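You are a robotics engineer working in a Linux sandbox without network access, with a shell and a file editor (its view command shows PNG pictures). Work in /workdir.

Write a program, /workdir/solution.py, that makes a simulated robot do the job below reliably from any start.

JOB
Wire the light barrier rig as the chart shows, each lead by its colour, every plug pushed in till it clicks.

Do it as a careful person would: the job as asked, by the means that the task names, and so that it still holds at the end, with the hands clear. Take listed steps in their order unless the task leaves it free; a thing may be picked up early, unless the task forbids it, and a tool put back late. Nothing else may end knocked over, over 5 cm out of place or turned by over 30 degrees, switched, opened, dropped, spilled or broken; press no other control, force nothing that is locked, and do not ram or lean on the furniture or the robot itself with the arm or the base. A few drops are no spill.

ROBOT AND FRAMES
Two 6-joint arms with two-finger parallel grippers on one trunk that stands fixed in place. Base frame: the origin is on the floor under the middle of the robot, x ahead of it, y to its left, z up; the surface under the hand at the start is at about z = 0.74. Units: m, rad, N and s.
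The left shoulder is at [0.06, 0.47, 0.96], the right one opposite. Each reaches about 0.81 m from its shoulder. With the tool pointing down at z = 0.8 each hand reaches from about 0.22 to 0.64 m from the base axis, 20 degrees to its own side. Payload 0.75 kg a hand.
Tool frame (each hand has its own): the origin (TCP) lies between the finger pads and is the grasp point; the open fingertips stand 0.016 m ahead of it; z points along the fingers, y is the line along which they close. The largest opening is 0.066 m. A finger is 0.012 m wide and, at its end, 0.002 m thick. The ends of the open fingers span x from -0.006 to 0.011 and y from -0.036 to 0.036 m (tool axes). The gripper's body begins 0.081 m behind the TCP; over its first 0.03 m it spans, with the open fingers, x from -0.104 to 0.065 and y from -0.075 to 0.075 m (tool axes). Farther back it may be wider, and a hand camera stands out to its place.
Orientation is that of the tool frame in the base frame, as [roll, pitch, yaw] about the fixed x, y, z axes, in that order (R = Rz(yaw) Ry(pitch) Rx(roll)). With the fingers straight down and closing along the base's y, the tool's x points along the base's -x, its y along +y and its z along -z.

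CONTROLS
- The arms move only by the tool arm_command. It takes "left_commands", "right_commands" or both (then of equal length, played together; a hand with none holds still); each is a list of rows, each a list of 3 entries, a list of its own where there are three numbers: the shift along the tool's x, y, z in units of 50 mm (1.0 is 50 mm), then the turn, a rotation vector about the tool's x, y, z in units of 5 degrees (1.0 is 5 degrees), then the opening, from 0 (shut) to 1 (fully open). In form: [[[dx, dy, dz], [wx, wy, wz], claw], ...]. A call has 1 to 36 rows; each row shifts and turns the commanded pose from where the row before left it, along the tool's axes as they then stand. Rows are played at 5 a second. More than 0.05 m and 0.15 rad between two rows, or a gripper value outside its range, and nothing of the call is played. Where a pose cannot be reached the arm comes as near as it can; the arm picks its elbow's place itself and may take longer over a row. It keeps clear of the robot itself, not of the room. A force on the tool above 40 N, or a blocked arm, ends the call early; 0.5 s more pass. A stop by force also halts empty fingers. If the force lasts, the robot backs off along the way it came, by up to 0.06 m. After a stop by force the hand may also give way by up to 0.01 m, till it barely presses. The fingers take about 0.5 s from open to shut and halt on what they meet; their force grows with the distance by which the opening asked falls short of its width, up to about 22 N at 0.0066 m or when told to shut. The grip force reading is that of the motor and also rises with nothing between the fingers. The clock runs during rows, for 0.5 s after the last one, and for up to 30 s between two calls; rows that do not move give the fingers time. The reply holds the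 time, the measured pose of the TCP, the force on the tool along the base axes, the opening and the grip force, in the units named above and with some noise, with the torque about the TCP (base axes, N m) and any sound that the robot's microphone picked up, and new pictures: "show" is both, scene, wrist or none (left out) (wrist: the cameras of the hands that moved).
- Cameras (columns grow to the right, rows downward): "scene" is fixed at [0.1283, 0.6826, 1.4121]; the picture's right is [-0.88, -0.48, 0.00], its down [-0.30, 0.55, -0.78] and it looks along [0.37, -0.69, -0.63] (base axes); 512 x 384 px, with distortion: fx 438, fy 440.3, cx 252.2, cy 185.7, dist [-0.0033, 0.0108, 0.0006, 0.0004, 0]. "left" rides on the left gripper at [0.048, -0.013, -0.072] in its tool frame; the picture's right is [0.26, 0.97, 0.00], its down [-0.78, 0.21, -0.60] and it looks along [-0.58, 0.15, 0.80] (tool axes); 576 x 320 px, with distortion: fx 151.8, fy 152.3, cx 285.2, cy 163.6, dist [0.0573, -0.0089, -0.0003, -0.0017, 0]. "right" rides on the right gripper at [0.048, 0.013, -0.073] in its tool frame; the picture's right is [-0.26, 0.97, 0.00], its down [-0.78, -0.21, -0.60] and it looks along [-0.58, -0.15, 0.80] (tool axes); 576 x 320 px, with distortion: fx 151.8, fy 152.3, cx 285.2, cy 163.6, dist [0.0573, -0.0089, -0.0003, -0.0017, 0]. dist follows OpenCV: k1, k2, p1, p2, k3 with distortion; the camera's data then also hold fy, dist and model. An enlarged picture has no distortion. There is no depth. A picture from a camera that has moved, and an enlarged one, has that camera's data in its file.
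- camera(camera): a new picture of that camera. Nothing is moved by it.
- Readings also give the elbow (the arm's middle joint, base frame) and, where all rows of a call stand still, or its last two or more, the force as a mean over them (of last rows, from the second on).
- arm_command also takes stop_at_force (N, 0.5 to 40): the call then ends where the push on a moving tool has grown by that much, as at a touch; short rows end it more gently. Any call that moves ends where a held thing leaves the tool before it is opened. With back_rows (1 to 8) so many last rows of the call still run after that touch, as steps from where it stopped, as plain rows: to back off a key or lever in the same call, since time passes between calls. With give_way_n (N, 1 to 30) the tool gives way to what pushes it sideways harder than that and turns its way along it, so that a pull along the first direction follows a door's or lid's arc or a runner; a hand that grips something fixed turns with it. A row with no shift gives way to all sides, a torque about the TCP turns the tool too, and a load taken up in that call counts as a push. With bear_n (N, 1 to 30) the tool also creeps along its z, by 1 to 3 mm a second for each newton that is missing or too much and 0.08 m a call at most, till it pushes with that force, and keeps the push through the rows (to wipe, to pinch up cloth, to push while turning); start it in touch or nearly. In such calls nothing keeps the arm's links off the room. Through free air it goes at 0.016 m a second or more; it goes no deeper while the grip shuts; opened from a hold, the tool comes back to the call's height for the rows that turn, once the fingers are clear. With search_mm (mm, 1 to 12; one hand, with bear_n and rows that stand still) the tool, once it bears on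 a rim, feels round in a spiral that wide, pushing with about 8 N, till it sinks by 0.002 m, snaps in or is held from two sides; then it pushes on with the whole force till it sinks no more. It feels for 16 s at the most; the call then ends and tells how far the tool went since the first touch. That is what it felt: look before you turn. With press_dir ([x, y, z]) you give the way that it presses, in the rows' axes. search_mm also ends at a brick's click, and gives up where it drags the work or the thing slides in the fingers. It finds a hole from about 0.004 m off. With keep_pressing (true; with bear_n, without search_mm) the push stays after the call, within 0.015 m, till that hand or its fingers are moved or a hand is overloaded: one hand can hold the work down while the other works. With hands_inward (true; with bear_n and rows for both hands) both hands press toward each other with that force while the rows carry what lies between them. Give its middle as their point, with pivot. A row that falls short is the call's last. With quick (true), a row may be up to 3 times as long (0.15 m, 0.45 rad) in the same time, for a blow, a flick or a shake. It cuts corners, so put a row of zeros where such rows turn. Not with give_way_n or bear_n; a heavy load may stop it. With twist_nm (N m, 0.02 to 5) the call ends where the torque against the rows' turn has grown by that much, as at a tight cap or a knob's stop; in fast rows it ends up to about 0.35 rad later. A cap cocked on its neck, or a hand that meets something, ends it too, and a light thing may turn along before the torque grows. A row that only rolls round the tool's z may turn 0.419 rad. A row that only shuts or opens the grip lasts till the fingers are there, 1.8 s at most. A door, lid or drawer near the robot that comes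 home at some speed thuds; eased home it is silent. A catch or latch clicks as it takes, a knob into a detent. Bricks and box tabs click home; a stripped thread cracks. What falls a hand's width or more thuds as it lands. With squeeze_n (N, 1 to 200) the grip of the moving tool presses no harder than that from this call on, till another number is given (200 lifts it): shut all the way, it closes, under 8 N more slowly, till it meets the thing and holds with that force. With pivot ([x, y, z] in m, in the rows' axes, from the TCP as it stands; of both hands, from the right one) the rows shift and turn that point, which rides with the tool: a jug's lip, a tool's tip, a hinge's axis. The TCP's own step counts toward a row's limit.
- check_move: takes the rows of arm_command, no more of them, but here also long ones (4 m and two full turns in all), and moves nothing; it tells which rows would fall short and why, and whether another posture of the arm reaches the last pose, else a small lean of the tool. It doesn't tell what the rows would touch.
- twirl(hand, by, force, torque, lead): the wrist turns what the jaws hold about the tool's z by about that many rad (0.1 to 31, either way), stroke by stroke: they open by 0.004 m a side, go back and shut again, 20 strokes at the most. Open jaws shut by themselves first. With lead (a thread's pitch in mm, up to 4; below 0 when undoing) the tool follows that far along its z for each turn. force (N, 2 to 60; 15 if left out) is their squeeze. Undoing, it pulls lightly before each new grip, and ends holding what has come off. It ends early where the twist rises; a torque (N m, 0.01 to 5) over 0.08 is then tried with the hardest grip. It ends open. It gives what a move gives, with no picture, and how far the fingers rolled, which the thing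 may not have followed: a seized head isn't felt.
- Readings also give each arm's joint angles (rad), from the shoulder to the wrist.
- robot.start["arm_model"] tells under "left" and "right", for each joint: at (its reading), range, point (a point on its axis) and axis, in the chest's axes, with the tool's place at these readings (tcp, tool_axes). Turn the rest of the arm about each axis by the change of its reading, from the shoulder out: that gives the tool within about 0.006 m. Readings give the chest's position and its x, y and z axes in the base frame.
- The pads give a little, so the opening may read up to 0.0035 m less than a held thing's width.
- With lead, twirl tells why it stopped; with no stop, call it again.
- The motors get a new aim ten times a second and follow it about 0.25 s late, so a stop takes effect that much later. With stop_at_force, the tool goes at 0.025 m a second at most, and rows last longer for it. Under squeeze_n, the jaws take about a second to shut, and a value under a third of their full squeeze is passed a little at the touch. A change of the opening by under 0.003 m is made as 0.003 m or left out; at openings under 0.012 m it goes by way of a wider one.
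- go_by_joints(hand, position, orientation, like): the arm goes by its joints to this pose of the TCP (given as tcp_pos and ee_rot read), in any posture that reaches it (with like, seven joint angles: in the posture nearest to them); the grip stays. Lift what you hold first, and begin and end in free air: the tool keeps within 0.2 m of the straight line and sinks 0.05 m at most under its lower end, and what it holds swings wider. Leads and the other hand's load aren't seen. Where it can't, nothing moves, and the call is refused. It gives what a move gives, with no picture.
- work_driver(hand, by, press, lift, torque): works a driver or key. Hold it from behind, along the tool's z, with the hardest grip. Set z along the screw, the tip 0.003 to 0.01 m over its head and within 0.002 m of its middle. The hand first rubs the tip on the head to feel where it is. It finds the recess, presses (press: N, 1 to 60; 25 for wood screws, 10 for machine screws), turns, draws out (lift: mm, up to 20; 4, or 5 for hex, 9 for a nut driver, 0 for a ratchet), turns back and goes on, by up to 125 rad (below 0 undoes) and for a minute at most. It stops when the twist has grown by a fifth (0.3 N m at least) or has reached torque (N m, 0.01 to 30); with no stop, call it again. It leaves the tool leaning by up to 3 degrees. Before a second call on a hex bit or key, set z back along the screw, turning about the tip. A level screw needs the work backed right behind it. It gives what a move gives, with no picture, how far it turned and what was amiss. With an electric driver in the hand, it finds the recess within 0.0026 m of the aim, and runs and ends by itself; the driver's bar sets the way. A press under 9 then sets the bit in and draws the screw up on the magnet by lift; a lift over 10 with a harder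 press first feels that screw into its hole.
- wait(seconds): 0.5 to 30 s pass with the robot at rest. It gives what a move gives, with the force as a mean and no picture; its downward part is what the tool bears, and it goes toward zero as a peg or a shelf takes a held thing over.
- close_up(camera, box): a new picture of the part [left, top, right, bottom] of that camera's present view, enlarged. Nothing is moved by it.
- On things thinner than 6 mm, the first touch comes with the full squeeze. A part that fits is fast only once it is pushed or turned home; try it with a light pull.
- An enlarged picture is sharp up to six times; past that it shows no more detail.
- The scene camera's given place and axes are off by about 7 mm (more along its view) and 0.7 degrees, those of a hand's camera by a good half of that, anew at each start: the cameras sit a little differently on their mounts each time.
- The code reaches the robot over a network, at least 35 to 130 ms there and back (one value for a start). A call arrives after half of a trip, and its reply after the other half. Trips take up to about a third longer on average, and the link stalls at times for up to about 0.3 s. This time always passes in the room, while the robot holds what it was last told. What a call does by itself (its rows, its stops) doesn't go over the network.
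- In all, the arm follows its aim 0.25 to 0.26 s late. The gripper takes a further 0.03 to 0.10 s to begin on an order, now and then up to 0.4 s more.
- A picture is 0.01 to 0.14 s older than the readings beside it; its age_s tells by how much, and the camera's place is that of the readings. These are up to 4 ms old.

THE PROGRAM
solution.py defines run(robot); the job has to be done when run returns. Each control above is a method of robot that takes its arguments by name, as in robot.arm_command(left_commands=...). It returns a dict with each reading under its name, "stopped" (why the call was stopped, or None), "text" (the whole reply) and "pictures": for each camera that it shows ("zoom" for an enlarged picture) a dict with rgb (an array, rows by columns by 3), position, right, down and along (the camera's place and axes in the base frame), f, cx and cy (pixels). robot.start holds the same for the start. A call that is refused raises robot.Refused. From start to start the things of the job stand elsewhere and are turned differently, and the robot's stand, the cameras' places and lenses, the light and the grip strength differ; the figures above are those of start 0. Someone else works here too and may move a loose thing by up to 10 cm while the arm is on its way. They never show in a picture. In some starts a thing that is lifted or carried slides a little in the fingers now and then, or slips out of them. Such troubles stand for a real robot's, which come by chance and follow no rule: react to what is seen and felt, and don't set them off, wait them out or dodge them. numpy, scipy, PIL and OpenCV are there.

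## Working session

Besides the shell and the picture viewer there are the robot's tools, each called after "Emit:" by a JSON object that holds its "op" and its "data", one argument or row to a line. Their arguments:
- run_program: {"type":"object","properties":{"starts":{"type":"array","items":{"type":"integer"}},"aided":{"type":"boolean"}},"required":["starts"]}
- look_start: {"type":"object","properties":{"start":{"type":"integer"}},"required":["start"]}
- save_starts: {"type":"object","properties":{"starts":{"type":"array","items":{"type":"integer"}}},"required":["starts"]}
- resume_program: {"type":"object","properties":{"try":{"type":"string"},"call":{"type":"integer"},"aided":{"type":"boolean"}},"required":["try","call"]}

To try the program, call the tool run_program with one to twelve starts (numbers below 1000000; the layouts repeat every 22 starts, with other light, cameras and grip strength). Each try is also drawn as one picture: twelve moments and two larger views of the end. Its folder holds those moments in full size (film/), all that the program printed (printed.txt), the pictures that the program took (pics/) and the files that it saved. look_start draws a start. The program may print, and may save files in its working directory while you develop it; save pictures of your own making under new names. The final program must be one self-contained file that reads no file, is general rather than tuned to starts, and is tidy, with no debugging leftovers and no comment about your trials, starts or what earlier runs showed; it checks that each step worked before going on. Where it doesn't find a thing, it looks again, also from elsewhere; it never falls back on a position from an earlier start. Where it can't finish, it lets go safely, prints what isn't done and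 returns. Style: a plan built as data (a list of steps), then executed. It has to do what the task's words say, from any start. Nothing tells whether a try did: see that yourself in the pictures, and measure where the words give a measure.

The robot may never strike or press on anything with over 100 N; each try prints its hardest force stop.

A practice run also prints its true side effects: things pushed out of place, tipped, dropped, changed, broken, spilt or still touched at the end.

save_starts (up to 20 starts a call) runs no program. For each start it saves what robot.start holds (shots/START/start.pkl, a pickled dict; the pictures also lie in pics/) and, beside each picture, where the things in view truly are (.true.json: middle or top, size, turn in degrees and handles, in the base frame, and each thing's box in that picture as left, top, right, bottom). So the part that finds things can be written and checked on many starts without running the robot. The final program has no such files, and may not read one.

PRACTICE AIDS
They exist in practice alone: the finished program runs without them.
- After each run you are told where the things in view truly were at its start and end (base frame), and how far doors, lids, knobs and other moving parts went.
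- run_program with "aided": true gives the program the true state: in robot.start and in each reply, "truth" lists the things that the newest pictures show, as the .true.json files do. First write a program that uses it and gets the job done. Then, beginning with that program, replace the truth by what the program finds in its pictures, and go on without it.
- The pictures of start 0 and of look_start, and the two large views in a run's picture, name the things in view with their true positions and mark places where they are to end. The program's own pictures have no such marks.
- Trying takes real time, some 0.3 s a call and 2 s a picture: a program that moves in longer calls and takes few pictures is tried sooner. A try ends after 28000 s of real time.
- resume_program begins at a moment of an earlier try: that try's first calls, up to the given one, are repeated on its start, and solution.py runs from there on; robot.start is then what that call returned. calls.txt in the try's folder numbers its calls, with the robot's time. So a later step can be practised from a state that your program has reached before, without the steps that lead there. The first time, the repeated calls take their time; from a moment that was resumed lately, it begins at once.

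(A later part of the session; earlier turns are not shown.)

View /workdir/runs/003_start0/film.png

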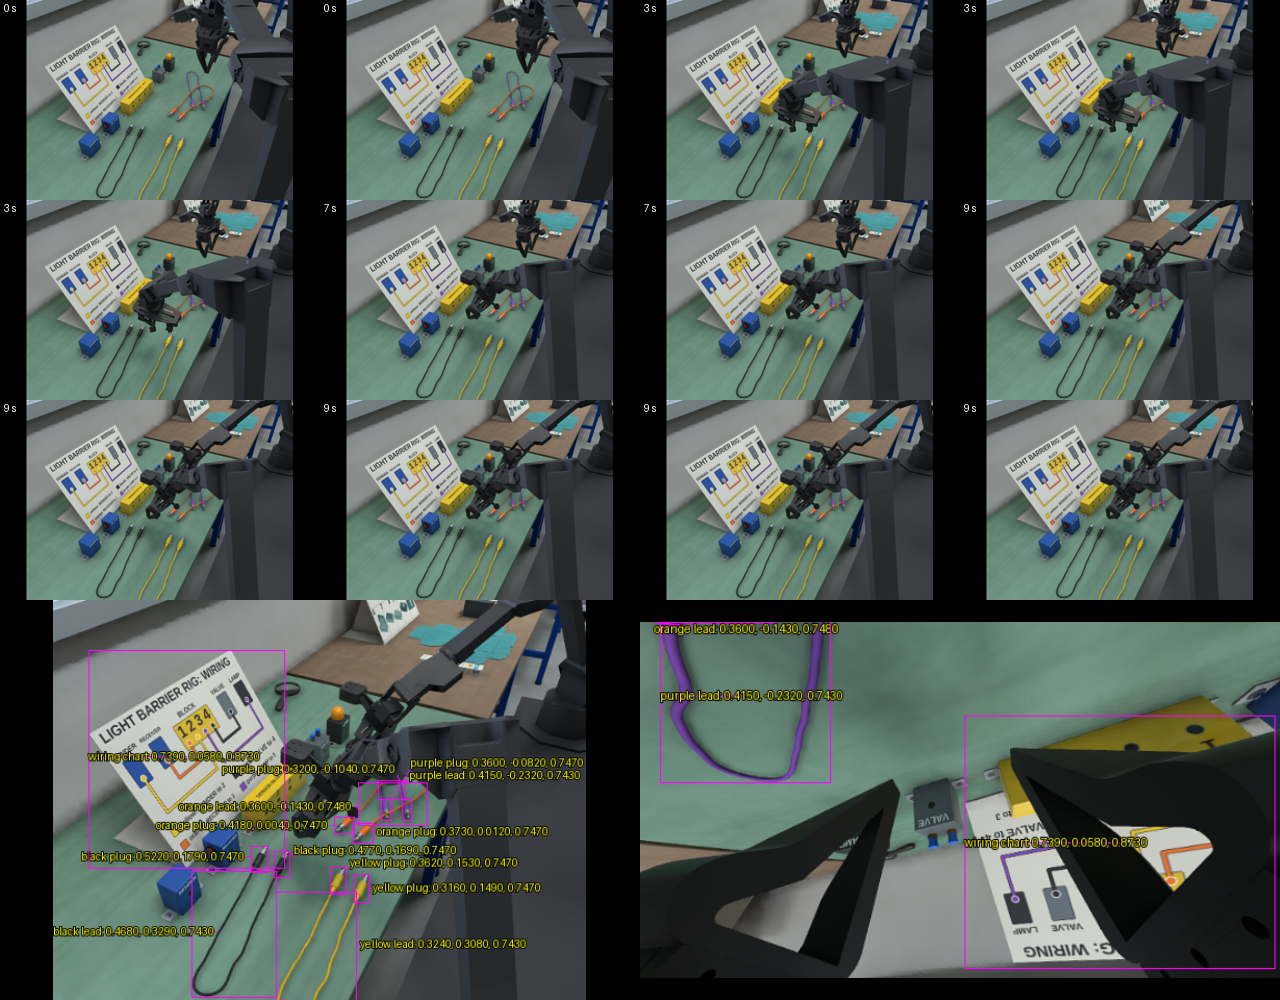

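```bash
cd /workdir; cat > mont.py <<'EOF'
import sys
from PIL import Image, ImageDraw
def mont(files,out,cols=2,scale=1.0):
    ims=[Image.open(f).convert('RGB') for f in files]
    w=int(max(i.width for i in ims)*scale);h=int(max(i.height for i in ims)*scale)
    M=Image.new('RGB',(w*cols,h*((len(ims)+cols-1)//cols)))
    for k,(i,f) in enumerate(zip(ims,files)):
        i=i.resize((int(i.width*scale),int(i.height*scale)),Image.LANCZOS)
        ImageDraw.Draw(i).text((2,2),f.split('/')[-1][:-4],fill=(255,0,255))
        M.paste(i,(w*(k%cols),h*(k//cols)))
    M.save(out)
if __name__=='__main__':
    mont(sys.argv[4:],sys.argv[1],int(sys.argv[2]),float(sys.argv[3]))
EOF
cd runs/003_start0/pics; python3 /workdir/mont.py /workdir/v/a.png 2 1 002_left.png 003_zoom.png 005_left.png 006_zoom.png 011_zoom.png 012_zoom.png
```

```text
(no output)
```

View /workdir/v/a.png

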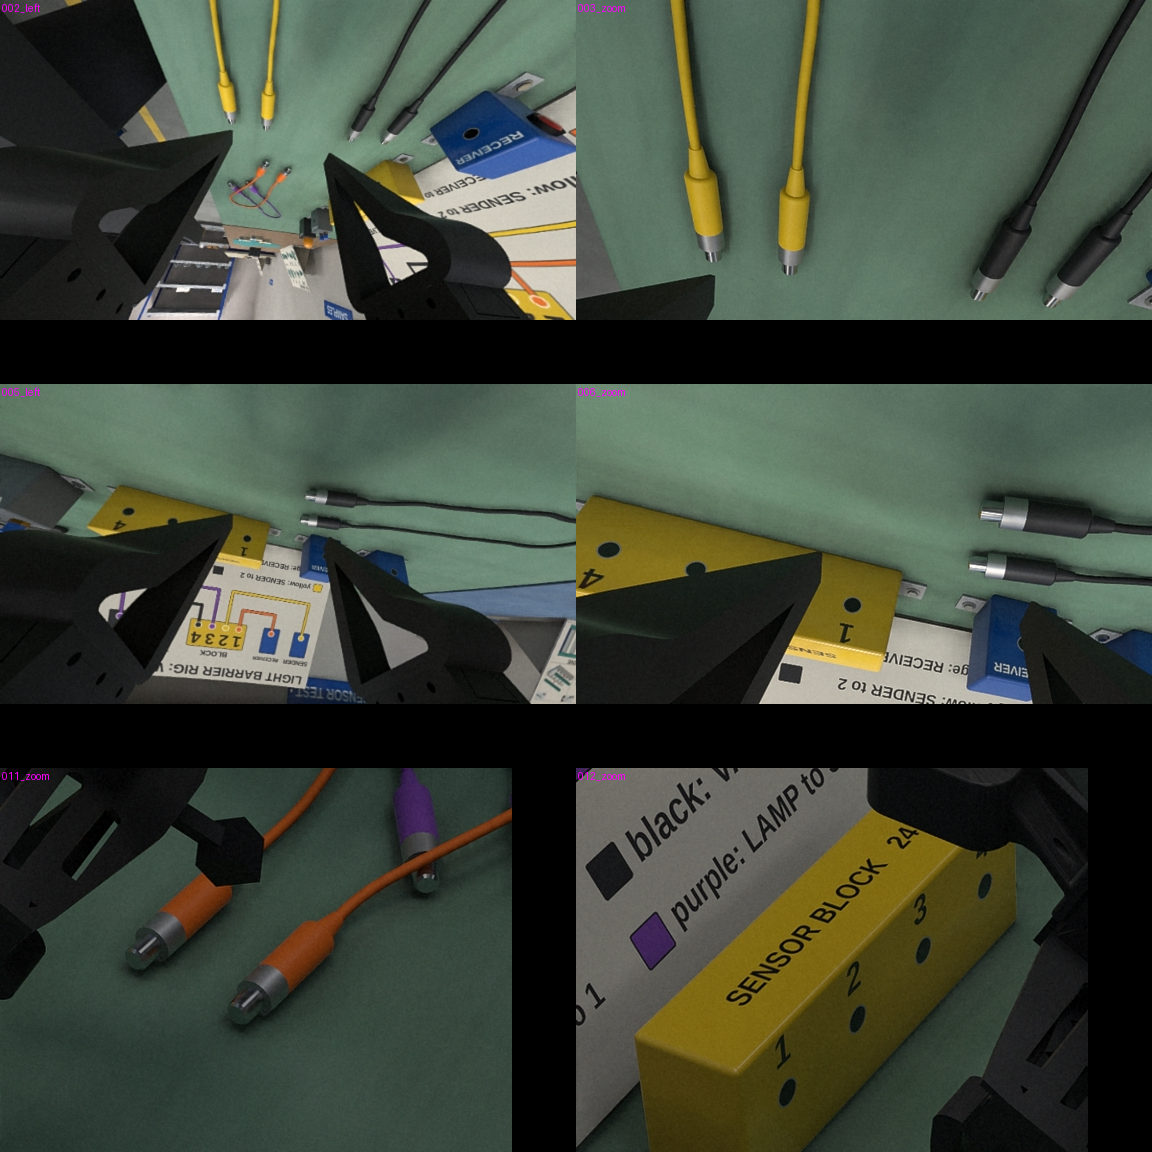

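```bash
cd /workdir; cat > base.py <<'EOF'
import numpy as np, pickle, time, os, cv2
from scipy.spatial.transform import Rotation as Rot
def pose(r,h): return np.array(r[h+'_tcp_pos']), Rot.from_euler('xyz',r[h+'_ee_rot']).as_matrix()
def rows_to(p0,R0,p1,R1,claw,step=0.03,turn=0.12):
    w=Rot.from_matrix(R0.T@R1).as_rotvec()
    n=int(max(1,np.ceil(np.linalg.norm(p1-p0)/step),np.ceil(np.linalg.norm(w)/turn)))
    rows=[];R=R0
    for i in range(n):
        rows.append([list(map(float,R.T@(p1-p0)/n/0.05)),list(map(float,np.degrees(w/n)/5)),claw]); R=R@Rot.from_rotvec(w/n).as_matrix()
    return rows
DOWN=np.diag([-1.,1,-1])
def ori(yaw,pitch,roll=0):
    return Rot.from_euler('z',yaw,degrees=True).as_matrix()@Rot.from_euler('x',roll,degrees=True).as_matrix()@Rot.from_euler('y',-pitch,degrees=True).as_matrix()@DOWN
class Dev:
    def __init__(s,robot):
        s.robot=robot; s.r=robot.start; s.log=[('start',None,s.r)]
        s.cmd={h:pose(s.r,h) for h in ('left','right')}
        s.claw={h:(1.0 if s.r[h+'_opening']>0.06 else 0.0) for h in s.cmd}
    def go(s,h,p,R,claw=None,show='none',still=0,step=0.03,**kw):
        p=np.array(p,float)
        if claw is not None: s.claw[h]=claw
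        rows=rows_to(*s.cmd[h],p,R,s.claw[h],step)+[[[0,0,0],[0,0,0],s.claw[h]]]*still
        r=s.robot.arm_command(**{h+'_commands':rows},show=show,**kw)
        s.cmd[h]=(p,R); q,Q=pose(r,h); s.r=r
        print(h,r['clock'],'to',p.round(4),'err',np.round((q-p)*1000,1),np.round(np.degrees(Rot.from_matrix(Q@R.T).as_rotvec()),1),'F',r[h+'_contact_force'],'open',r[h+'_opening'],r[h+'_grasp_force'],r['stopped'],s.extra(r))
        s.log.append((h,(p,R),r))
        return r
    def extra(s,r):
        return [l for l in r['text'].split('\n') if not l.startswith(('clock','left_','right_','chest','left joints','right joints'))]
    def zoom(s,c,box):
        z=s.robot.close_up(camera=c,box=box);s.log.append(('zoom',c,z)); return z
    def save(s): pickle.dump(s.log,open('log.pkl','wb'))
EOF
cat base.py > solution.py; cat >> solution.py <<'EOF'
def run(robot):
    d=Dev(robot)
    d.go('right',[0.3,-0.4,1.0],ori(0,0))
    for h,s in (('left',1),('right',-1)):
        P=[([0.32,0.15,1.0],0,0,0),([0.40,0.15,0.95],0,20,0),([0.40,0.25,0.95],0,20,0),([0.40,0.25,0.87],0,20,0),([0.46,0.25,0.87],0,20,0),
           ([0.46,0.33,0.82],-15,20,0),([0.46,0.22,0.80],0,20,0),([0.49,0.22,0.79],0,20,0),([0.46,0.10,0.80],0,20,-10),([0.49,0.08,0.79],0,20,-10),([0.49,0.0,0.79],0,20,-20),
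           ([0.42,0.0,0.85],0,30,-10),([0.36,0.0,0.85],0,10,0),([0.36,0.1,0.85],-30,20,0),([0.36,0.2,0.85],-60,20,0),([0.36,0.2,0.85],-90,20,0),([0.36,0.1,0.82],-90,10,0),
           ([0.36,0.1,0.88],30,20,0),([0.40,0.15,0.95],0,45,0),([0.40,0.15,0.95],0,20,0),([0.3,0.4,1.0],0,0,0)]
        for p,yaw,pit,rol in P:
            d.go(h,[p[0],p[1]*s,p[2]],ori(yaw*s,pit,rol*s),show='wrist',still=2)
            d.zoom(h,[142,80,430,240])
    d.log.append(('scene',None,robot.camera(camera='scene')))
    d.save()
EOF
```

```text
(no output)
```

Emit:
{"op": "run_program", "data": {
  "starts": [0,1,4,20],
  "aided": true
}}

```text
start 0: the program ran to its end; ended at 89 s after 86 calls; force stops 0; side effects: none; picture: runs/004_start0/film.png
truly, at the start (base frame, m): yellow lead middle [0.324, 0.308, 0.743]; yellow plug middle [0.316, 0.149, 0.747], turned 178.0 degrees; yellow plug middle [0.362, 0.153, 0.747], turned 16.0 degrees; orange lead middle [0.36, -0.143, 0.748]; orange plug middle [0.373, 0.012, 0.747], turned 164.0 degrees; orange plug middle [0.418, 0.004, 0.747], turned -7.0 degrees; black lead middle [0.468, 0.329, 0.743]; black plug middle [0.477, 0.169, 0.747], turned 180.0 degrees; black plug middle [0.522, 0.179, 0.747], turned -176.0 degrees; purple lead middle [0.415, -0.232, 0.743]; purple plug middle [0.32, -0.104, 0.747], turned -158.0 degrees; purple plug middle [0.36, -0.082, 0.747], turned 36.0 degrees
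truly, at the end (base frame, m): yellow lead middle [0.324, 0.308, 0.743]; yellow plug middle [0.316, 0.149, 0.747], turned 178.0 degrees; yellow plug middle [0.362, 0.153, 0.747], turned 16.0 degrees; orange lead middle [0.36, -0.143, 0.748]; orange plug middle [0.373, 0.012, 0.747], turned 164.0 degrees; orange plug middle [0.418, 0.004, 0.747], turned -7.0 degrees; black lead middle [0.468, 0.329, 0.743]; black plug middle [0.477, 0.169, 0.747], turned 180.0 degrees; black plug middle [0.522, 0.179, 0.747], turned -176.0 degrees; purple lead middle [0.415, -0.232, 0.743]; purple plug middle [0.32, -0.104, 0.747], turned -158.0 degrees; purple plug middle [0.36, -0.082, 0.747], turned 36.0 degrees
ne []
left 45.2 to [0.3 0.4 1. ] err [ 2.1 -1.7 -1.6] [-0.4 -0.1 -0.3] F [8.6, -3.7, 1.8] open 0.066 0.0 None []
right 48.0 to [ 0.32 -0.15  1.  ] err [-1.5 -1.4  2.2] [0.2 0.  0.1] F [-5.8, -8.6, -4.7] open 0.066 0.1 None []
right 49.9 to [ 0.4  -0.15  0.95] err [-1.4  1.8  6.3] [ 0.6 -0.3  0.3] F [1.5, 1.4, 4.9] open 0.066 0.1 None []
right 51.7 to [ 0.4  -0.25  0.95] err [ 0.5  2.3 -2.5] [-0.1  0.5  0. ] F [9.1, 9.1, 0.7] open 0.066 0.0 None []
right 53.4 to [ 0.4  -0.25  0.87] err [0.9 2.9 5.8] [ 0.7 -0.4  0. ] F [1.8, 0.5, 5.5] open 0.066 0.1 None []
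right 54.9 to [ 0.46 -0.25  0.87] err [-2.7  2.4  0.8] [0.6 0.  0. ] F [-9.1, -6.0, -0.2] open 0.066 0.1 None []
right 56.7 to [ 0.46 -0.33  0.82] err [2.  3.  3.8] [ 0.6 -0.5 -0.1] F [2.1, 1.3, 5.9] open 0.066 0.0 None []
right 58.6 to [ 0.46 -0.22  0.8 ] err [-2.8  2.   1. ] [0.6 0.  0.4] F [-7.9, -7.2, 2.6] open 0.066 0.1 None []
right 60.1 to [ 0.49 -0.22  0.79] err [-2.1  1.1  2.5] [ 0.6 -0.1  0.2] F [-9.6, -6.9, 1.5] open 0.066 0.1 None []
right 62.1 to [ 0.46 -0.1   0.8 ] err [-1.3  0.6  2.9] [0.  0.1 0.3] F [-8.7, -7.6, 3.7] open 0.066 0.0 None []
right 63.6 to [ 0.49 -0.08  0.79] err [-2.2  1.5  1.1] [ 0.3 -0.1 -0.1] F [-9.9, -10.1, 3.0] open 0.066 0.1 None []
right 65.2 to [ 0.49 -0.    0.79] err [0.2 0.7 0.9] [-0.4 -0.   0.3] F [-9.7, -12.0, 4.8] open 0.066 0.1 None []
right 67.1 to [ 0.42 -0.    0.85] err [ -3.2  -0.7 -12. ] [-1.   0.7  0.1] F [8.8, 17.1, -4.6] open 0.066 0.2 None []
right 69.0 to [ 0.36 -0.    0.85] err [-0.9  0.9  2. ] [ 0.2 -0.1  0. ] F [-8.2, -15.2, -0.1] open 0.066 0.1 None []
right 71.0 to [ 0.36 -0.1   0.85] err [-0.5 -0.2 -5.3] [-0.8  0.5 -0.2] F [8.4, 10.7, -4.5] open 0.066 0.0 None []
right 73.1 to [ 0.36 -0.2   0.85] err [ 0.2  0.8 -4.1] [0.  0.3 0. ] F [8.1, 7.7, -5.2] open 0.066 0.0 None []
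right 75.1 to [ 0.36 -0.2   0.85] err [-2.   1.   1.6] [ 0.4 -0.1  0.1] F [-2.2, -2.0, 3.3] open 0.066 0.1 None []
right 77.0 to [ 0.36 -0.1   0.82] err [-0.8  0.5  2.9] [ 0.2 -0.1  0.2] F [-8.0, -9.2, 1.8] open 0.066 0.1 None []
right 81.6 to [ 0.36 -0.1   0.88] err [ 0.7 -0.6  1.7] [ 0.4 -0.1  0.4] F [-3.7, -8.2, 0.6] open 0.066 0.0 None []
right 83.9 to [ 0.4  -0.15  0.95] err [-0.1  1.4 -4.8] [-0.4  0.4 -0.2] F [6.7, 10.7, -2.4] open 0.066 0.1 None []
right 85.7 to [ 0.4  -0.15  0.95] err [-2.   0.1  1.3] [ 0.2 -0.2  0.3] F [-7.3, -9.1, -2.1] open 0.066 0.1 None []
right 88.8 to [ 0.3 -0.4  1. ] err [ 3.5  1.8 -1.4] [ 0.6 -0.2  0.1] F [9.1, 2.4, 0.3] open 0.066 0.1 None []

start 1: the program ran to its end; ended at 87 s after 86 calls; force stops 0; side effects: none; picture: runs/004_start1/film.png
truly, at the start (base frame, m): yellow lead middle [0.246, 0.323, 0.743]; yellow plug middle [0.284, 0.167, 0.747], turned -163.0 degrees; yellow plug middle [0.327, 0.185, 0.747], turned 32.0 degrees; orange lead middle [0.357, -0.259, 0.744]; orange plug middle [0.425, -0.113, 0.748], turned 164.0 degrees; orange plug middle [0.452, -0.135, 0.748], turned -35.0 degrees; black lead middle [0.431, 0.205, 0.743]; black plug middle [0.437, 0.045, 0.747], turned 179.0 degrees; black plug middle [0.482, 0.053, 0.747], turned -178.0 degrees; purple lead middle [0.363, -0.114, 0.743]; purple plug middle [0.274, 0.019, 0.747], turned -160.0 degrees; purple plug middle [0.316, 0.039, 0.747], turned -155.0 degrees; wiring chart middle [0.743, -0.01, 0.873], turned -79.0 degrees
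truly, at the end (base frame, m): yellow lead middle [0.246, 0.323, 0.743]; yellow plug middle [0.284, 0.167, 0.747], turned -163.0 degrees; yellow plug middle [0.327, 0.185, 0.747], turned 32.0 degrees; orange lead middle [0.357, -0.259, 0.744]; orange plug middle [0.425, -0.113, 0.748], turned 164.0 degrees; orange plug middle [0.452, -0.135, 0.748], turned -35.0 degrees; black lead middle [0.431, 0.205, 0.743]; black plug middle [0.437, 0.045, 0.747], turned 179.0 degrees; black plug middle [0.482, 0.053, 0.747], turned -178.0 degrees; purple lead middle [0.363, -0.114, 0.743]; purple plug middle [0.274, 0.019, 0.747], turned -160.0 degrees; purple plug middle [0.316, 0.039, 0.747], turned -155.0 degrees

left 44.2 to [0.3 0.4 1. ] err [ 1.4 -1.8 -0.5] [-0.7 -0.3 -0.2] F [8.9, -3.8, 1.1] open 0.066 0.0 None []
right 47.0 to [ 0.32 -0.15  1.  ] err [-0.8 -2.5  1.2] [0.2 0.  0. ] F [-7.1, -9.1, -4.4] open 0.066 0.0 None []
right 48.9 to [ 0.4  -0.15  0.95] err [-1.1  2.5  5.5] [ 0.6  0.  -0.1] F [0.6, 2.2, 5.6] open 0.066 0.1 None []
right 50.7 to [ 0.4  -0.25  0.95] err [-0.1  1.7 -4.2] [ 0.   0.7 -0.1] F [10.7, 8.2, 0.4] open 0.066 0.0 None []
right 52.3 to [ 0.4  -0.25  0.87] err [0.6 2.3 5.8] [ 0.8 -0.2 -0. ] F [1.5, 1.3, 4.4] open 0.066 0.0 None []
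right 53.7 to [ 0.46 -0.25  0.87] err [-2.8  0.9  0.3] [ 0.6  0.3 -0.1] F [-9.4, -6.8, 0.9] open 0.066 0.0 None []
right 55.5 to [ 0.46 -0.33  0.82] err [1.6 4.2 4.2] [ 0.7 -0.5 -0.4] F [2.1, 2.2, 5.1] open 0.066 0.1 None []
right 57.4 to [ 0.46 -0.22  0.8 ] err [-1.9  1.4  1.6] [0.6 0.  0.1] F [-9.3, -7.6, 2.2] open 0.066 0.1 None []
right 58.8 to [ 0.49 -0.22  0.79] err [-2.1  1.8  1.5] [0.6 0.  0.1] F [-9.3, -7.3, 2.2] open 0.066 0.0 None []
right 60.8 to [ 0.46 -0.1   0.8 ] err [-1.3  0.2  3.2] [0.1 0.2 0.2] F [-9.3, -9.5, 2.6] open 0.066 0.1 None []
right 62.2 to [ 0.49 -0.08  0.79] err [-2.3  0.9  2. ] [0.1 0.3 0.1] F [-7.2, -8.0, 2.7] open 0.066 0.1 None []
right 63.8 to [ 0.49 -0.    0.79] err [-1.1 -0.8  1.7] [-0.1  0.3  0.1] F [-12.7, -14.7, 3.2] open 0.066 0.1 None []
right 65.6 to [ 0.42 -0.    0.85] err [ -1.1   0.9 -11. ] [-0.7  0.5 -0. ] F [9.6, 16.9, -6.7] open 0.066 0.1 None []
right 67.4 to [ 0.36 -0.    0.85] err [ 1.4 -1.5  1.8] [-0.1 -0.2 -0.1] F [-10.1, -17.1, 1.2] open 0.066 0.1 None []
right 69.5 to [ 0.36 -0.1   0.85] err [-0.3  0.3 -5.8] [-0.6  0.6 -0.1] F [9.0, 12.4, -4.0] open 0.066 0.0 None []
right 71.5 to [ 0.36 -0.2   0.85] err [-0.1  3.  -3.2] [-0.   0.2 -0. ] F [7.8, 7.5, -7.1] open 0.066 0.1 None []
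right 73.6 to [ 0.36 -0.2   0.85] err [-2.1  1.1  1.5] [ 0.3 -0.2  0.1] F [-8.1, -5.2, 0.5] open 0.066 0.1 None []
right 75.4 to [ 0.36 -0.1   0.82] err [-0.8 -0.2  2.3] [ 0.3  0.1 -0.2] F [-8.7, -9.5, 1.6] open 0.066 0.1 None []
right 80.0 to [ 0.36 -0.1   0.88] err [ 0.6 -1.6  1.4] [-0.1 -0.1  0.1] F [-5.3, -11.8, 0.0] open 0.066 0.1 None []
right 82.2 to [ 0.4  -0.15  0.95] err [-0.5  1.6 -4.5] [-0.4  0.4 -0. ] F [6.3, 11.1, -1.7] open 0.066 0.0 None []
right 84.0 to [ 0.4  -0.15  0.95] err [-2.6  0.4  1.2] [ 0.3 -0.2  0.2] F [-8.4, -10.2, -2.1] open 0.066 0.0 None []
right 87.0 to [ 0.3 -0.4  1. ] err [ 1.7  1.5 -1.2] [ 0.8 -0.2  0.1] F [9.1, 2.8, 2.0] open 0.066 0.1 None []

start 4: the program ran to its end; ended at 89 s after 86 calls; force stops 0; side effects: none; picture: runs/004_start4/film.png
truly, at the start (base frame, m): yellow lead middle [0.235, 0.14, 0.743]; yellow plug middle [0.258, -0.018, 0.747], turned -167.0 degrees; yellow plug middle [0.302, -0.005, 0.747], turned -174.0 degrees; orange lead middle [0.363, -0.254, 0.743]; orange plug middle [0.384, -0.093, 0.747], turned 146.0 degrees; orange plug middle [0.424, -0.116, 0.747], turned -26.0 degrees; black lead middle [0.365, 0.153, 0.743]; black plug middle [0.385, -0.006, 0.747], turned -176.0 degrees; black plug middle [0.429, 0.006, 0.747], turned -172.0 degrees; purple lead middle [0.307, -0.447, 0.743]; purple plug middle [0.275, -0.291, 0.747], turned 174.0 degrees; purple plug middle [0.321, -0.288, 0.747], turned 10.0 degrees; wiring chart middle [0.723, -0.13, 0.873], turned -88.0 degrees
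truly, at the end (base frame, m): yellow lead middle [0.235, 0.14, 0.743]; yellow plug middle [0.258, -0.018, 0.747], turned -167.0 degrees; yellow plug middle [0.302, -0.005, 0.747], turned -174.0 degrees; orange lead middle [0.363, -0.254, 0.743]; orange plug middle [0.384, -0.093, 0.747], turned 146.0 degrees; orange plug middle [0.424, -0.116, 0.747], turned -26.0 degrees; black lead middle [0.365, 0.153, 0.743]; black plug middle [0.385, -0.006, 0.747], turned -176.0 degrees; black plug middle [0.429, 0.006, 0.747], turned -172.0 degrees; purple lead middle [0.307, -0.447, 0.743]; purple plug middle [0.275, -0.291, 0.747], turned 174.0 degrees; purple plug middle [0.321, -0.288, 0.747], turned 10.0 degrees
to [0.3 0.4 1. ] err [-0.4 -2.2 -0.3] [-0.6 -0.2 -0. ] F [9.4, -3.7, 1.3] open 0.066 0.0 None []
right 47.7 to [ 0.32 -0.15  1.  ] err [-1.5 -0.9  1.3] [ 0.  -0.2 -0. ] F [-7.2, -9.9, -4.6] open 0.066 0.0 None []
right 49.6 to [ 0.4  -0.15  0.95] err [0.5 0.6 4. ] [0.2 0.  0.1] F [-0.5, -0.5, 4.9] open 0.066 0.1 None []
right 51.5 to [ 0.4  -0.25  0.95] err [ 0.4  0.6 -4. ] [-0.5  0.7 -0.1] F [9.4, 9.0, -1.4] open 0.066 0.0 None []
right 53.2 to [ 0.4  -0.25  0.87] err [2.  1.  3.3] [ 0.5 -0.4 -0.1] F [0.8, 1.0, 5.0] open 0.066 0.1 None []
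right 54.6 to [ 0.46 -0.25  0.87] err [-1.4  0.2  0.6] [ 0.2  0.  -0. ] F [-9.0, -6.5, 0.2] open 0.066 0.1 None []
right 56.6 to [ 0.46 -0.33  0.82] err [1.8 3.9 3.2] [ 0.4 -0.5  0.1] F [-0.4, 0.3, 2.9] open 0.066 0.1 None []
right 58.5 to [ 0.46 -0.22  0.8 ] err [-2.2  0.8  2.3] [0.2 0.1 0.3] F [-9.4, -7.4, 2.1] open 0.066 0.2 None []
right 60.0 to [ 0.49 -0.22  0.79] err [-1.3  0.   1.9] [0.3 0.1 0. ] F [-10.0, -7.6, 3.1] open 0.066 0.0 None []
right 62.1 to [ 0.46 -0.1   0.8 ] err [-0.4 -1.4  1.6] [-0.2  0.1  0.2] F [-9.7, -9.9, 2.1] open 0.066 0.1 None []
right 63.6 to [ 0.49 -0.08  0.79] err [-0.8 -0.3  1.4] [-0.2  0.1  0. ] F [-12.3, -11.5, 3.2] open 0.066 0.1 None []
right 65.2 to [ 0.49 -0.    0.79] err [-1.9 -2.2  0.5] [-0.5 -0.1  0.1] F [-11.8, -13.6, 2.5] open 0.066 0.0 None []
right 67.1 to [ 0.42 -0.    0.85] err [ -0.1  -0.3 -13.6] [-0.9  0.4 -0. ] F [9.2, 16.0, -7.1] open 0.066 0.0 None []
right 69.0 to [ 0.36 -0.    0.85] err [ 1.7 -2.2  0.1] [-0.3 -0.2  0.1] F [-9.0, -17.0, -0.2] open 0.066 0.2 None []
right 71.2 to [ 0.36 -0.1   0.85] err [-0.5 -0.6 -8.7] [-0.9  0.4 -0.4] F [8.8, 12.2, -5.1] open 0.066 0.0 None []
right 73.2 to [ 0.36 -0.2   0.85] err [ 1.7  1.3 -2.8] [-0.2  0.1 -0.1] F [9.3, 8.2, -6.7] open 0.066 0.0 None []
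right 75.3 to [ 0.36 -0.2   0.85] err [-1.6  0.   1.5] [-0.  -0.2  0.1] F [-7.7, -5.3, 0.1] open 0.066 0.0 None []
right 77.2 to [ 0.36 -0.1   0.82] err [ 1.8 -1.4  1.2] [ 0.1 -0.1  0. ] F [-8.5, -10.2, 0.6] open 0.066 0.1 None []
right 81.8 to [ 0.36 -0.1   0.88] err [ 0.8 -1.5  0.8] [-0.2 -0.2 -0. ] F [-6.1, -11.6, -0.4] open 0.066 0.2 None []
right 84.1 to [ 0.4  -0.15  0.95] err [-0.7  1.  -6.1] [-0.5  0.4 -0.2] F [7.2, 12.0, -2.8] open 0.066 0.0 None []
right 86.0 to [ 0.4  -0.15  0.95] err [-1.6 -1.1  0.7] [-0.  -0.2 -0.1] F [-8.2, -10.4, -2.3] open 0.066 0.1 None []
right 89.0 to [ 0.3 -0.4  1. ] err [ 3.1  2.2 -1.9] [ 0.3 -0.2 -0.1] F [9.1, 4.1, 0.5] open 0.066 0.1 None []

start 20: the program ran to its end; ended at 90 s after 86 calls; force stops 0; side effects: none; picture: runs/004_start20/film.png
truly, at the start (base frame, m): yellow lead middle [0.335, 0.34, 0.743]; yellow plug middle [0.246, 0.207, 0.747], turned 147.0 degrees; yellow plug middle [0.288, 0.188, 0.747], turned -15.0 degrees; orange lead middle [0.336, -0.233, 0.744]; orange plug middle [0.373, -0.084, 0.747], turned 157.0 degrees; orange plug middle [0.418, -0.089, 0.747], turned 151.0 degrees; black lead middle [0.454, 0.267, 0.744]; black plug middle [0.38, 0.14, 0.747], turned 143.0 degrees; black plug middle [0.419, 0.112, 0.747], turned -34.0 degrees; purple lead middle [0.263, -0.249, 0.744]; purple plug middle [0.245, -0.09, 0.747], turned 1.0 degrees; purple plug middle [0.291, -0.092, 0.747], turned -2.0 degrees; wiring chart middle [0.713, 0.196, 0.873], turned -93.0 degrees
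truly, at the end (base frame, m): yellow lead middle [0.335, 0.34, 0.743]; yellow plug middle [0.246, 0.207, 0.747], turned 147.0 degrees; yellow plug middle [0.288, 0.188, 0.747], turned -15.0 degrees; orange lead middle [0.336, -0.233, 0.744]; orange plug middle [0.373, -0.084, 0.747], turned 157.0 degrees; orange plug middle [0.418, -0.089, 0.747], turned 151.0 degrees; black lead middle [0.454, 0.267, 0.744]; black plug middle [0.38, 0.14, 0.747], turned 143.0 degrees; black plug middle [0.419, 0.112, 0.747], turned -34.0 degrees; purple lead middle [0.263, -0.249, 0.744]; purple plug middle [0.245, -0.09, 0.747], turned 1.0 degrees; purple plug middle [0.291, -0.092, 0.747], turned -2.0 degrees
9 to [0.3 0.4 1. ] err [ 2.2 -1.2  1. ] [ 0.1 -0.4  0.1] F [9.3, -2.9, 1.1] open 0.066 0.0 None []
right 48.8 to [ 0.32 -0.15  1.  ] err [-2.1 -0.9  2.7] [0.4 0.  0. ] F [-7.5, -9.8, -3.7] open 0.066 0.0 None []
right 50.6 to [ 0.4  -0.15  0.95] err [-1.2  3.3  5.2] [ 0.6 -0.2 -0.1] F [0.5, 0.3, 4.8] open 0.066 0.0 None []
right 52.5 to [ 0.4  -0.25  0.95] err [-1.8  1.6 -3.1] [-0.2  0.6 -0.1] F [9.8, 9.2, 0.1] open 0.066 0.1 None []
right 54.1 to [ 0.4  -0.25  0.87] err [0.4 3.1 7.3] [ 0.8 -0.3 -0.1] F [0.6, 0.9, 5.7] open 0.066 0.1 None []
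right 55.6 to [ 0.46 -0.25  0.87] err [-3.5  1.2  0.3] [ 0.5  0.1 -0. ] F [-9.3, -6.0, -0.4] open 0.066 0.0 None []
right 57.5 to [ 0.46 -0.33  0.82] err [0.2 6.7 4.7] [ 0.8 -0.5 -0.2] F [1.8, 1.0, 4.6] open 0.066 0.1 None []
right 59.3 to [ 0.46 -0.22  0.8 ] err [-2.   2.1  3.5] [ 0.8  0.  -0. ] F [-7.3, -6.8, 3.0] open 0.066 0.0 None []
right 60.8 to [ 0.49 -0.22  0.79] err [-2.7  2.8  2.8] [0.8 0.  0.1] F [-10.3, -7.3, 3.4] open 0.066 0.2 None []
right 62.8 to [ 0.46 -0.1   0.8 ] err [-2.   2.8  2.2] [ 0.3  0.1 -0.2] F [-1.7, -2.3, 4.1] open 0.066 0.0 None []
right 64.3 to [ 0.49 -0.08  0.79] err [-1.4  1.3  1.8] [ 0.3 -0.  -0.2] F [-10.8, -11.2, 2.9] open 0.066 0.0 None []
right 65.9 to [ 0.49 -0.    0.79] err [-1.2 -1.9  0.9] [-0.2  0.1  0.1] F [-11.9, -13.6, 3.1] open 0.066 0.1 None []
right 67.8 to [ 0.42 -0.    0.85] err [ -1.    0.8 -10.6] [-0.8  0.5  0.2] F [10.1, 15.6, -5.8] open 0.066 0.1 None []
right 69.6 to [ 0.36 -0.    0.85] err [ 2.4 -0.5  4.7] [ 0.2 -0.3 -0.3] F [-9.5, -17.3, 0.1] open 0.066 0.0 None []
right 71.7 to [ 0.36 -0.1   0.85] err [ 0.4 -1.5 -7. ] [-0.6  0.3  0. ] F [7.6, 12.0, -4.4] open 0.066 0.0 None []
right 73.7 to [ 0.36 -0.2   0.85] err [-1.3  2.  -4.3] [0.1 0.2 0.4] F [6.2, 6.2, -7.0] open 0.066 0.1 None []
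right 75.8 to [ 0.36 -0.2   0.85] err [-2.2  1.2  1.4] [ 0.4 -0.3  0.3] F [-8.2, -4.6, 1.1] open 0.066 0.1 None []
right 77.6 to [ 0.36 -0.1   0.82] err [-1.3 -0.1  4.6] [ 0.6 -0.2  0.2] F [-8.5, -10.3, 1.3] open 0.066 0.1 None []
right 82.3 to [ 0.36 -0.1   0.88] err [ 0.1 -1.3  2.3] [ 0.2 -0.1 -0.2] F [-6.4, -12.1, 0.3] open 0.066 0.1 None []
right 84.6 to [ 0.4  -0.15  0.95] err [-0.1  3.5 -4.3] [-0.4  0.6 -0.3] F [6.9, 11.9, -2.3] open 0.066 0.1 None []
right 86.4 to [ 0.4  -0.15  0.95] err [-1.4  1.1  2.5] [ 0.2 -0.1  0.3] F [-8.3, -9.6, -2.1] open 0.066 0.0 None []
right 89.5 to [ 0.3 -0.4  1. ] err [ 4.2  1.6 -1.8] [ 0.5 -0.3 -0. ] F [9.8, 3.1, 0.2] open 0.066 0.1 None []
```

```bash
cd /workdir; ls -la --time-style=full-iso runs
```

```text
total 28
drwxr-xr-x 7 agent agent 4096 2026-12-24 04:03:41.365063823 +0000 .
drwxr-xr-x 7 agent agent 4096 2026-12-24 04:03:21.569062988 +0000 ..
drwxr-xr-x 4 agent agent 4096 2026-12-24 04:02:21.225060443 +0000 003_start0
drwxr-xr-x 4 agent agent 4096 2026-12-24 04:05:22.441068086 +0000 004_start0
drwxr-xr-x 4 agent agent 4096 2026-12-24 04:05:21.681068054 +0000 004_start1
drwxr-xr-x 4 agent agent 4096 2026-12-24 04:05:20.537068006 +0000 004_start20
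drwxr-xr-x 4 agent agent 4096 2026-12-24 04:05:19.301067954 +0000 004_start4
```

```bash
cd /workdir; cat > ba.py <<'EOF'
import numpy as np, pickle, cv2, sys
from scipy.spatial.transform import Rotation as Rot
from scipy.optimize import least_squares
from scipy.sparse import lil_matrix, csr_matrix
from scipy.sparse.linalg import spsolve
import scipy.sparse as sp
np.set_printoptions(suppress=True,linewidth=200,precision=3)
def camR(p):
    M=np.array([p['right'],p['down'],p['along']]).T; u,_,v=np.linalg.svd(M); return u@v
def norm(p,uv):
    K=np.array([[p['f'],0,p['cx']],[0,p.get('fy',p['f']),p['cy']],[0,0,1]])
    return cv2.undistortPointsIter(np.array(uv,float).reshape(-1,1,2),K,np.array(p.get('dist',np.zeros(5)),float),None,None,(3,50,1e-9)).reshape(-1,2)
def load(run):
    log=pickle.load(open(run+'/log.pkl','rb')); V=[]
    for h,c,r in log:
        if h in('left','right') and h in r['pictures']:
            V.append(dict(h=h,r=r,pics=[r['pictures'][h]]))
        elif h=='zoom' and c!='scene': V[-1]['pics'].append(r['pictures']['zoom'])
    return V,log
if __name__=='__main__':
    run=sys.argv[1]; V,log=load(run)
    sift=cv2.SIFT_create(contrastThreshold=0.03,enable_precise_upscale=True)
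    for v in V:
        X=[];D=[];F=[]
        for p in v['pics']:
            g=cv2.cvtColor(p['rgb'],cv2.COLOR_RGB2GRAY)
            k,d=sift.detectAndCompute(g,None)
            ok=[i for i,a in enumerate(k) if a.size<8]
            X.append(norm(p,[k[i].pt for i in ok]));D.append(d[ok]);F+= [p['f']]*len(ok)
        v['x']=np.vstack(X);v['d']=np.vstack(D);v['f']=np.array(F); v['R']=camR(v['pics'][0]);v['c']=v['pics'][0]['position']
    par={}
    def find(a):
        while par.setdefault(a,a)!=a: a=par[a]
        return a
    bf=cv2.BFMatcher()
    for i in range(len(V)):
        for j in range(i):
            m=[a for a,b,c in bf.knnMatch(V[i]['d'],V[j]['d'],k=3) if a.distance<0.65*c.distance and a.distance<230]
            if len(m)<12: continue
            a=V[i]['x'][[x.queryIdx for x in m]];b=V[j]['x'][[x.trainIdx for x in m]]
            mv=np.linalg.norm(a-b,axis=1)>0.012
            if mv.sum()<12: continue
            m=[x for x,k in zip(m,mv) if k];a=a[mv];b=b[mv]
            E,inl=cv2.findEssentialMat(a,b,np.eye(3),cv2.RANSAC,0.999,0.003)
            if inl is None or inl.sum()<12: continue
            for x,k in zip(m,inl.ravel()):
                if k: par[find((i,x.queryIdx))]=find((j,x.trainIdx))
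    T={}
    for a in list(par): T.setdefault(find(a),[]).append(a)
    obs=[];P=[]
    for t in T.values():
        if len(set(a[0] for a in t))<3: continue
        C=np.array([V[i]['c'] for i,k in t]);Dd=np.array([V[i]['R']@np.r_[V[i]['x'][k],1] for i,k in t]);Dd/=np.linalg.norm(Dd,axis=1)[:,None]
        if (Dd@Dd.T).min()>np.cos(0.2): continue
        A=np.eye(3)[None]-Dd[:,:,None]*Dd[:,None,:]
        X=np.linalg.solve(A.sum(0),(A@C[:,:,None]).sum(0))[:,0]
        e=X-C;e/=np.linalg.norm(e,axis=1)[:,None]
        ang=np.arccos((e*Dd).sum(1).clip(-1,1))
        if np.median(ang)>0.1 or np.linalg.norm(X-[.5,0,.8])>1.5: continue
        for (i,k),an in zip(t,ang):
            if an<0.17: obs.append((i,len(P),*V[i]['x'][k],V[i]['f'][k]))
        P.append(X)
    obs=np.array(obs);P=np.array(P);print(len(P),len(obs))
    ci=obs[:,0].astype(int);pi=obs[:,1].astype(int)
    R=np.array([v['R'] for v in V]);C=np.array([v['c'] for v in V]);R0=R.copy();C0=C.copy();n=len(V)
    def skew(v):
        z=np.zeros(len(v));return np.stack([z,-v[:,2],v[:,1],v[:,2],z,-v[:,0],-v[:,1],v[:,0],z],1).reshape(-1,3,3)
    for it in range(50):
        w=P[pi]-C[ci];q=np.einsum('nji,nj->ni',R[ci],w)
        e=(q[:,:2]/q[:,2:]-obs[:,2:4])*obs[:,4:5]
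        s=max(0.5,30*0.85**it);wt=1/(1+(e**2).sum(1)/s**2)*(q[:,2]>0.01)/s
        Jq=np.zeros((len(q),2,3));Jq[:,0,0]=Jq[:,1,1]=1/q[:,2];Jq[:,:,2]=-q[:,:2]/q[:,2:]**2;Jq*=(obs[:,4]*wt)[:,None,None]
        JP=Jq@R[ci].transpose(0,2,1);JR=JP@skew(w)
        rows=np.repeat(np.arange(2*len(q)),9)
        cols=np.concatenate([6*ci[:,None]+np.arange(6),6*n+3*pi[:,None]+np.arange(3)],1);cols=np.repeat(cols,2,0).ravel()
        J=csr_matrix((np.concatenate([JR,-JP,JP],2).ravel(),(rows,cols)),shape=(2*len(q),6*n+3*len(P)))
        pw=np.r_[np.tile([1/0.1]*3+[1/0.02]*3,n),np.ones(3*len(P))*3]**2
        pr=np.r_[np.concatenate([Rot.from_matrix(R@R0.transpose(0,2,1)).as_rotvec(),C-C0],1).ravel(),np.zeros(3*len(P))]
        H=(J.T@J+sp.diags(pw)).tocsc();g=J.T@(e*wt[:,None]).ravel()+pw*pr
        dx=-spsolve(H,g)
        dc=dx[:6*n].reshape(n,6);R=Rot.from_rotvec(dc[:,:3]).as_matrix()@R;C=C+dc[:,3:];P=P+dx[6*n:].reshape(-1,3)
    en=np.linalg.norm(e,axis=1);print('med',np.median(en),(en<1).mean())
    for i,v in enumerate(V):
        v['Rt']=R[i];v['ct']=C[i];v['n']=int(((ci==i)&(en<1)).sum())
        h=v['h'];Rt=Rot.from_euler('xyz',v['r'][h+'_ee_rot']).as_matrix();dR=R[i]@R0[i].T
        w=np.degrees(Rot.from_matrix(dR).as_rotvec())
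        tcp=C[i]+dR@(np.array(v['r'][h+'_tcp_pos'])-C0[i])
        print(i,h[0],v['n'],'rot',w.round(1),'tool',(Rt.T@w).round(1),'dc',((C[i]-C0[i])*1000).round(1),'dtcp',((tcp-v['r'][h+'_tcp_pos'])*1000).round(1))
        del v['d']
    good=np.bincount(pi[en<1],minlength=len(P))
    pickle.dump((V,P,good),open(run+'/ba.pkl','wb'))
EOF
time python3 ba.py runs/004_start0
```

```text
529 3030
med 0.17635776339795417 0.8508250825082508
0 l 105 rot [ 0.5 -1.7  1.5] tool [-0.5 -1.7 -1.4] dc [-9.2  0.7  1.2] dtcp [-7.4  2.6  2.8]
1 l 128 rot [-0.2 -1.9  1. ] tool [-0.1 -1.9 -1. ] dc [-9.8 -0.9 -1.7] dtcp [-8.4  0.1  0.6]
2 l 82 rot [-0.1 -1.7  0.7] tool [-0.1 -1.7 -0.7] dc [-8.4  0.8 -1.8] dtcp [-7.1  1.6  0.3]
3 l 87 rot [-0.2 -1.6  0.4] tool [ 0.1 -1.6 -0.4] dc [-8.2 -0.9 -1.9] dtcp [-6.9 -0.5 -0. ]
4 l 73 rot [-0.  -1.6  0.5] tool [-0.1 -1.6 -0.4] dc [-8.2 -1.1 -1.8] dtcp [-6.9 -0.5  0.2]
5 l 20 rot [ 0.1 -1.4  0.1] tool [-0.4 -1.3  0. ] dc [-6.6  0.7 -3.5] dtcp [-5.4  1.  -1.8]
6 l 47 rot [-0.3 -1.3  0.3] tool [ 0.2 -1.4 -0.4] dc [-7.9 -2.  -1.1] dtcp [-6.8 -1.9  0.5]
7 l 47 rot [-0.2 -1.4  0.2] tool [ 0.1 -1.4 -0.3] dc [-8.3 -2.1 -1.1] dtcp [-7.1 -2.   0.6]
8 l 65 rot [-0.2 -1.1  0.6] tool [ 0.1 -1.2 -0.4] dc [-9.9 -3.2 -0.1] dtcp [-9.  -2.6  1.3]
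9 l 55 rot [-0.1 -1.2  0.9] tool [-0.1 -1.3 -0.6] dc [-10.1  -4.4   0.1] dtcp [-9.1 -3.4  1.6]
10 l 78 rot [-0.1 -0.9  0.8] tool [-0.  -1.2 -0.4] dc [-10.5  -3.7   0.1] dtcp [-9.6 -2.8  1.2]
11 l 141 rot [-0.9 -1.6  0.6] tool [ 0.6 -1.7 -0.8] dc [-10.2  -3.5  -1.8] dtcp [-9.2 -3.2  0.3]
12 l 58 rot [-0.1 -2.   1.3] tool [-0.2 -2.  -1.2] dc [-10.5  -2.   -0.1] dtcp [-8.7 -0.7  2. ]
13 l 64 rot [-0.2 -1.5  0.5] tool [-0.7 -1.4 -0.4] dc [-8.2  2.5 -1.9] dtcp [-6.6  2.9 -0.1]
14 l 16 rot [ 0.3 -0.9  0.3] tool [-1.  -0.2  0. ] dc [-3.7  6.5 -1.9] dtcp [-2.6  6.9 -1.4]
15 l 6 rot [ 1.4 -1.8  0.6] tool [-1.9  1.4  0.1] dc [-3.9  6.  -1.8] dtcp [-1.6  7.3 -3.1]
16 l 1 rot [ 0.3 -0.8  1.3] tool [-1.   0.3 -1.2] dc [2.  3.4 1.5] dtcp [4.2 4.1 1.3]
17 l 36 rot [-0.6 -2.4  0.5] tool [ 1.4 -1.8 -1.1] dc [-9.4 -3.5 -1.2] dtcp [-7.8 -3.5  0.6]
18 l 154 rot [-1.3 -2.   0.2] tool [ 0.8 -2.  -1.1] dc [-8.6 -3.6 -4.4] dtcp [-8.1 -3.7 -1.8]
19 l 134 rot [-0.3 -1.9  1. ] tool [-0.1 -1.9 -1. ] dc [-9.9 -1.2 -1.8] dtcp [-8.5 -0.1  0.5]
20 l 3 rot [0.6 0.3 2.1] tool [-0.6  0.3 -2.1] dc [ 0.9  2.1 -1.2] dtcp [-0.   4.6 -1.3]
21 r 74 rot [ 0.6  2.  -2.5] tool [-0.6  2.   2.5] dc [4.8 1.1 0.3] dtcp [ 1.7 -0.1 -1.5]
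22 r 74 rot [ 1.   1.8 -3.3] tool [0.2 1.8 3.4] dc [6.9 0.7 1. ] dtcp [ 4.5 -2.3 -1.4]
23 r 45 rot [ 1.4  1.5 -3.3] tool [-0.3  1.5  3.6] dc [6.1 0.5 0. ] dtcp [ 3.9 -2.1 -2.1]
24 r 47 rot [ 1.1  1.4 -3.8] tool [0.3 1.4 4. ] dc [ 8.8 -0.3  1.4] dtcp [ 6.6 -4.  -0.5]
25 r 39 rot [ 1.3  1.4 -3.7] tool [0.1 1.4 3.9] dc [ 7.5 -0.2  2.2] dtcp [ 5.3 -3.5  0.2]
26 r 23 rot [ 1.6  1.2 -4.1] tool [-0.3  0.7  4.5] dc [4.7 2.9 2.8] dtcp [ 3.9 -0.7  1.4]
27 r 59 rot [ 0.9  1.1 -4.2] tool [0.6 1.1 4.2] dc [ 9.8 -1.2  1.6] dtcp [ 7.8 -5.4 -0. ]
28 r 63 rot [ 1.1  0.8 -4.1] tool [0.4 0.8 4.2] dc [ 9.3 -1.3  1.3] dtcp [ 7.6 -5.3  0. ]
29 r 75 rot [ 0.9  1.7 -3.7] tool [0.5 1.1 4. ] dc [11.4 -1.6  1.9] dtcp [ 9.4 -5.2 -0.3]
30 r 69 rot [ 0.9  1.8 -3.5] tool [0.4 1.1 3.9] dc [11.3 -1.8  2.4] dtcp [ 9.3 -5.2  0.1]
31 r 56 rot [ 1.   2.1 -3.1] tool [0.3 1.  3.7] dc [13.  -2.3  2.3] dtcp [11.2 -5.2 -0.2]
32 r 105 rot [ 0.8  1.5 -3.7] tool [1.2 0.9 3.8] dc [12.6 -2.7  0.1] dtcp [11.  -7.1 -2. ]
33 r 40 rot [ 0.2  1.9 -3.1] tool [0.3 1.9 3.1] dc [10.6 -0.4 -0.3] dtcp [ 7.7 -3.3 -2.3]
34 r 113 rot [ 0.5  1.9 -3.8] tool [-0.1  1.4  4. ] dc [8.  2.3 0.5] dtcp [ 7.7 -1.5 -1.5]
35 r 56 rot [ 1.2  2.3 -3.5] tool [-1.3  0.1  4.2] dc [1.8 6.2 2.4] dtcp [3.  4.4 1.6]
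36 r 22 rot [ 1.5  2.8 -2.8] tool [-1.7 -1.5  3.6] dc [0.6 4.1 3.4] dtcp [1.6 4.8 4.6]
37 r 3 rot [-0.2  0.2 -0.2] tool [-0.2  0.2  0.2] dc [0.7 1.7 0.8] dtcp [0.6 1.4 0.6]
38 r 28 rot [ 0.1  1.3 -3.9] tool [1.8 1.2 3.5] dc [11.7 -2.9 -1.1] dtcp [ 7.3 -6.3 -2.4]
39 r 95 rot [ 1.1  0.9 -4.1] tool [2.1 0.9 3.7] dc [ 9.8 -2.4  1.4] dtcp [ 8.4 -8.1 -0.2]
40 r 81 rot [ 0.9  1.8 -3.3] tool [0.3 1.8 3.4] dc [7.1 0.8 0.9] dtcp [ 4.7 -2.4 -1.5]
41 r 11 rot [ 2.1  1.2 -2.7] tool [-2.1  1.1  2.7] dc [2.2 5.8 0.7] dtcp [ 0.2  6.3 -0.7]
real	2m4.001s
user	1m57.614s
sys	0m1.995s
```

```bash
cd /workdir; (for s in 1 4; do python3 ba.py runs/004_start$s > runs/004_start$s/ba.txt; done &  python3 ba.py runs/004_start20 > runs/004_start20/ba.txt &) >/dev/null 2>&1; cd runs/004_start0/pics; python3 /workdir/mont.py /workdir/v/a.png 3 1 002_left.png 004_left.png 012_left.png 013_zoom.png 015_zoom.png 017_zoom.png 021_zoom.png 057_zoom.png 059_zoom.png 060_right.png 063_zoom.png 065_zoom.png
```

```text
Traceback (most recent call last):
  File "/workdir/mont.py", line 13, in <module>
    mont(sys.argv[4:],sys.argv[1],int(sys.argv[2]),float(sys.argv[3]))
    ~~~~^^^^^^^^^^^^^^^^^^^^^^^^^^^^^^^^^^^^^^^^^^^^^^^^^^^^^^^^^^^^^^
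  File "/workdir/mont.py", line 4, in mont
    ims=[Image.open(f).convert('RGB') for f in files]
         ~~~~~~~~~~^^^
FileNotFoundError: [Errno 2] No such file or directory: '012_left.png'
```

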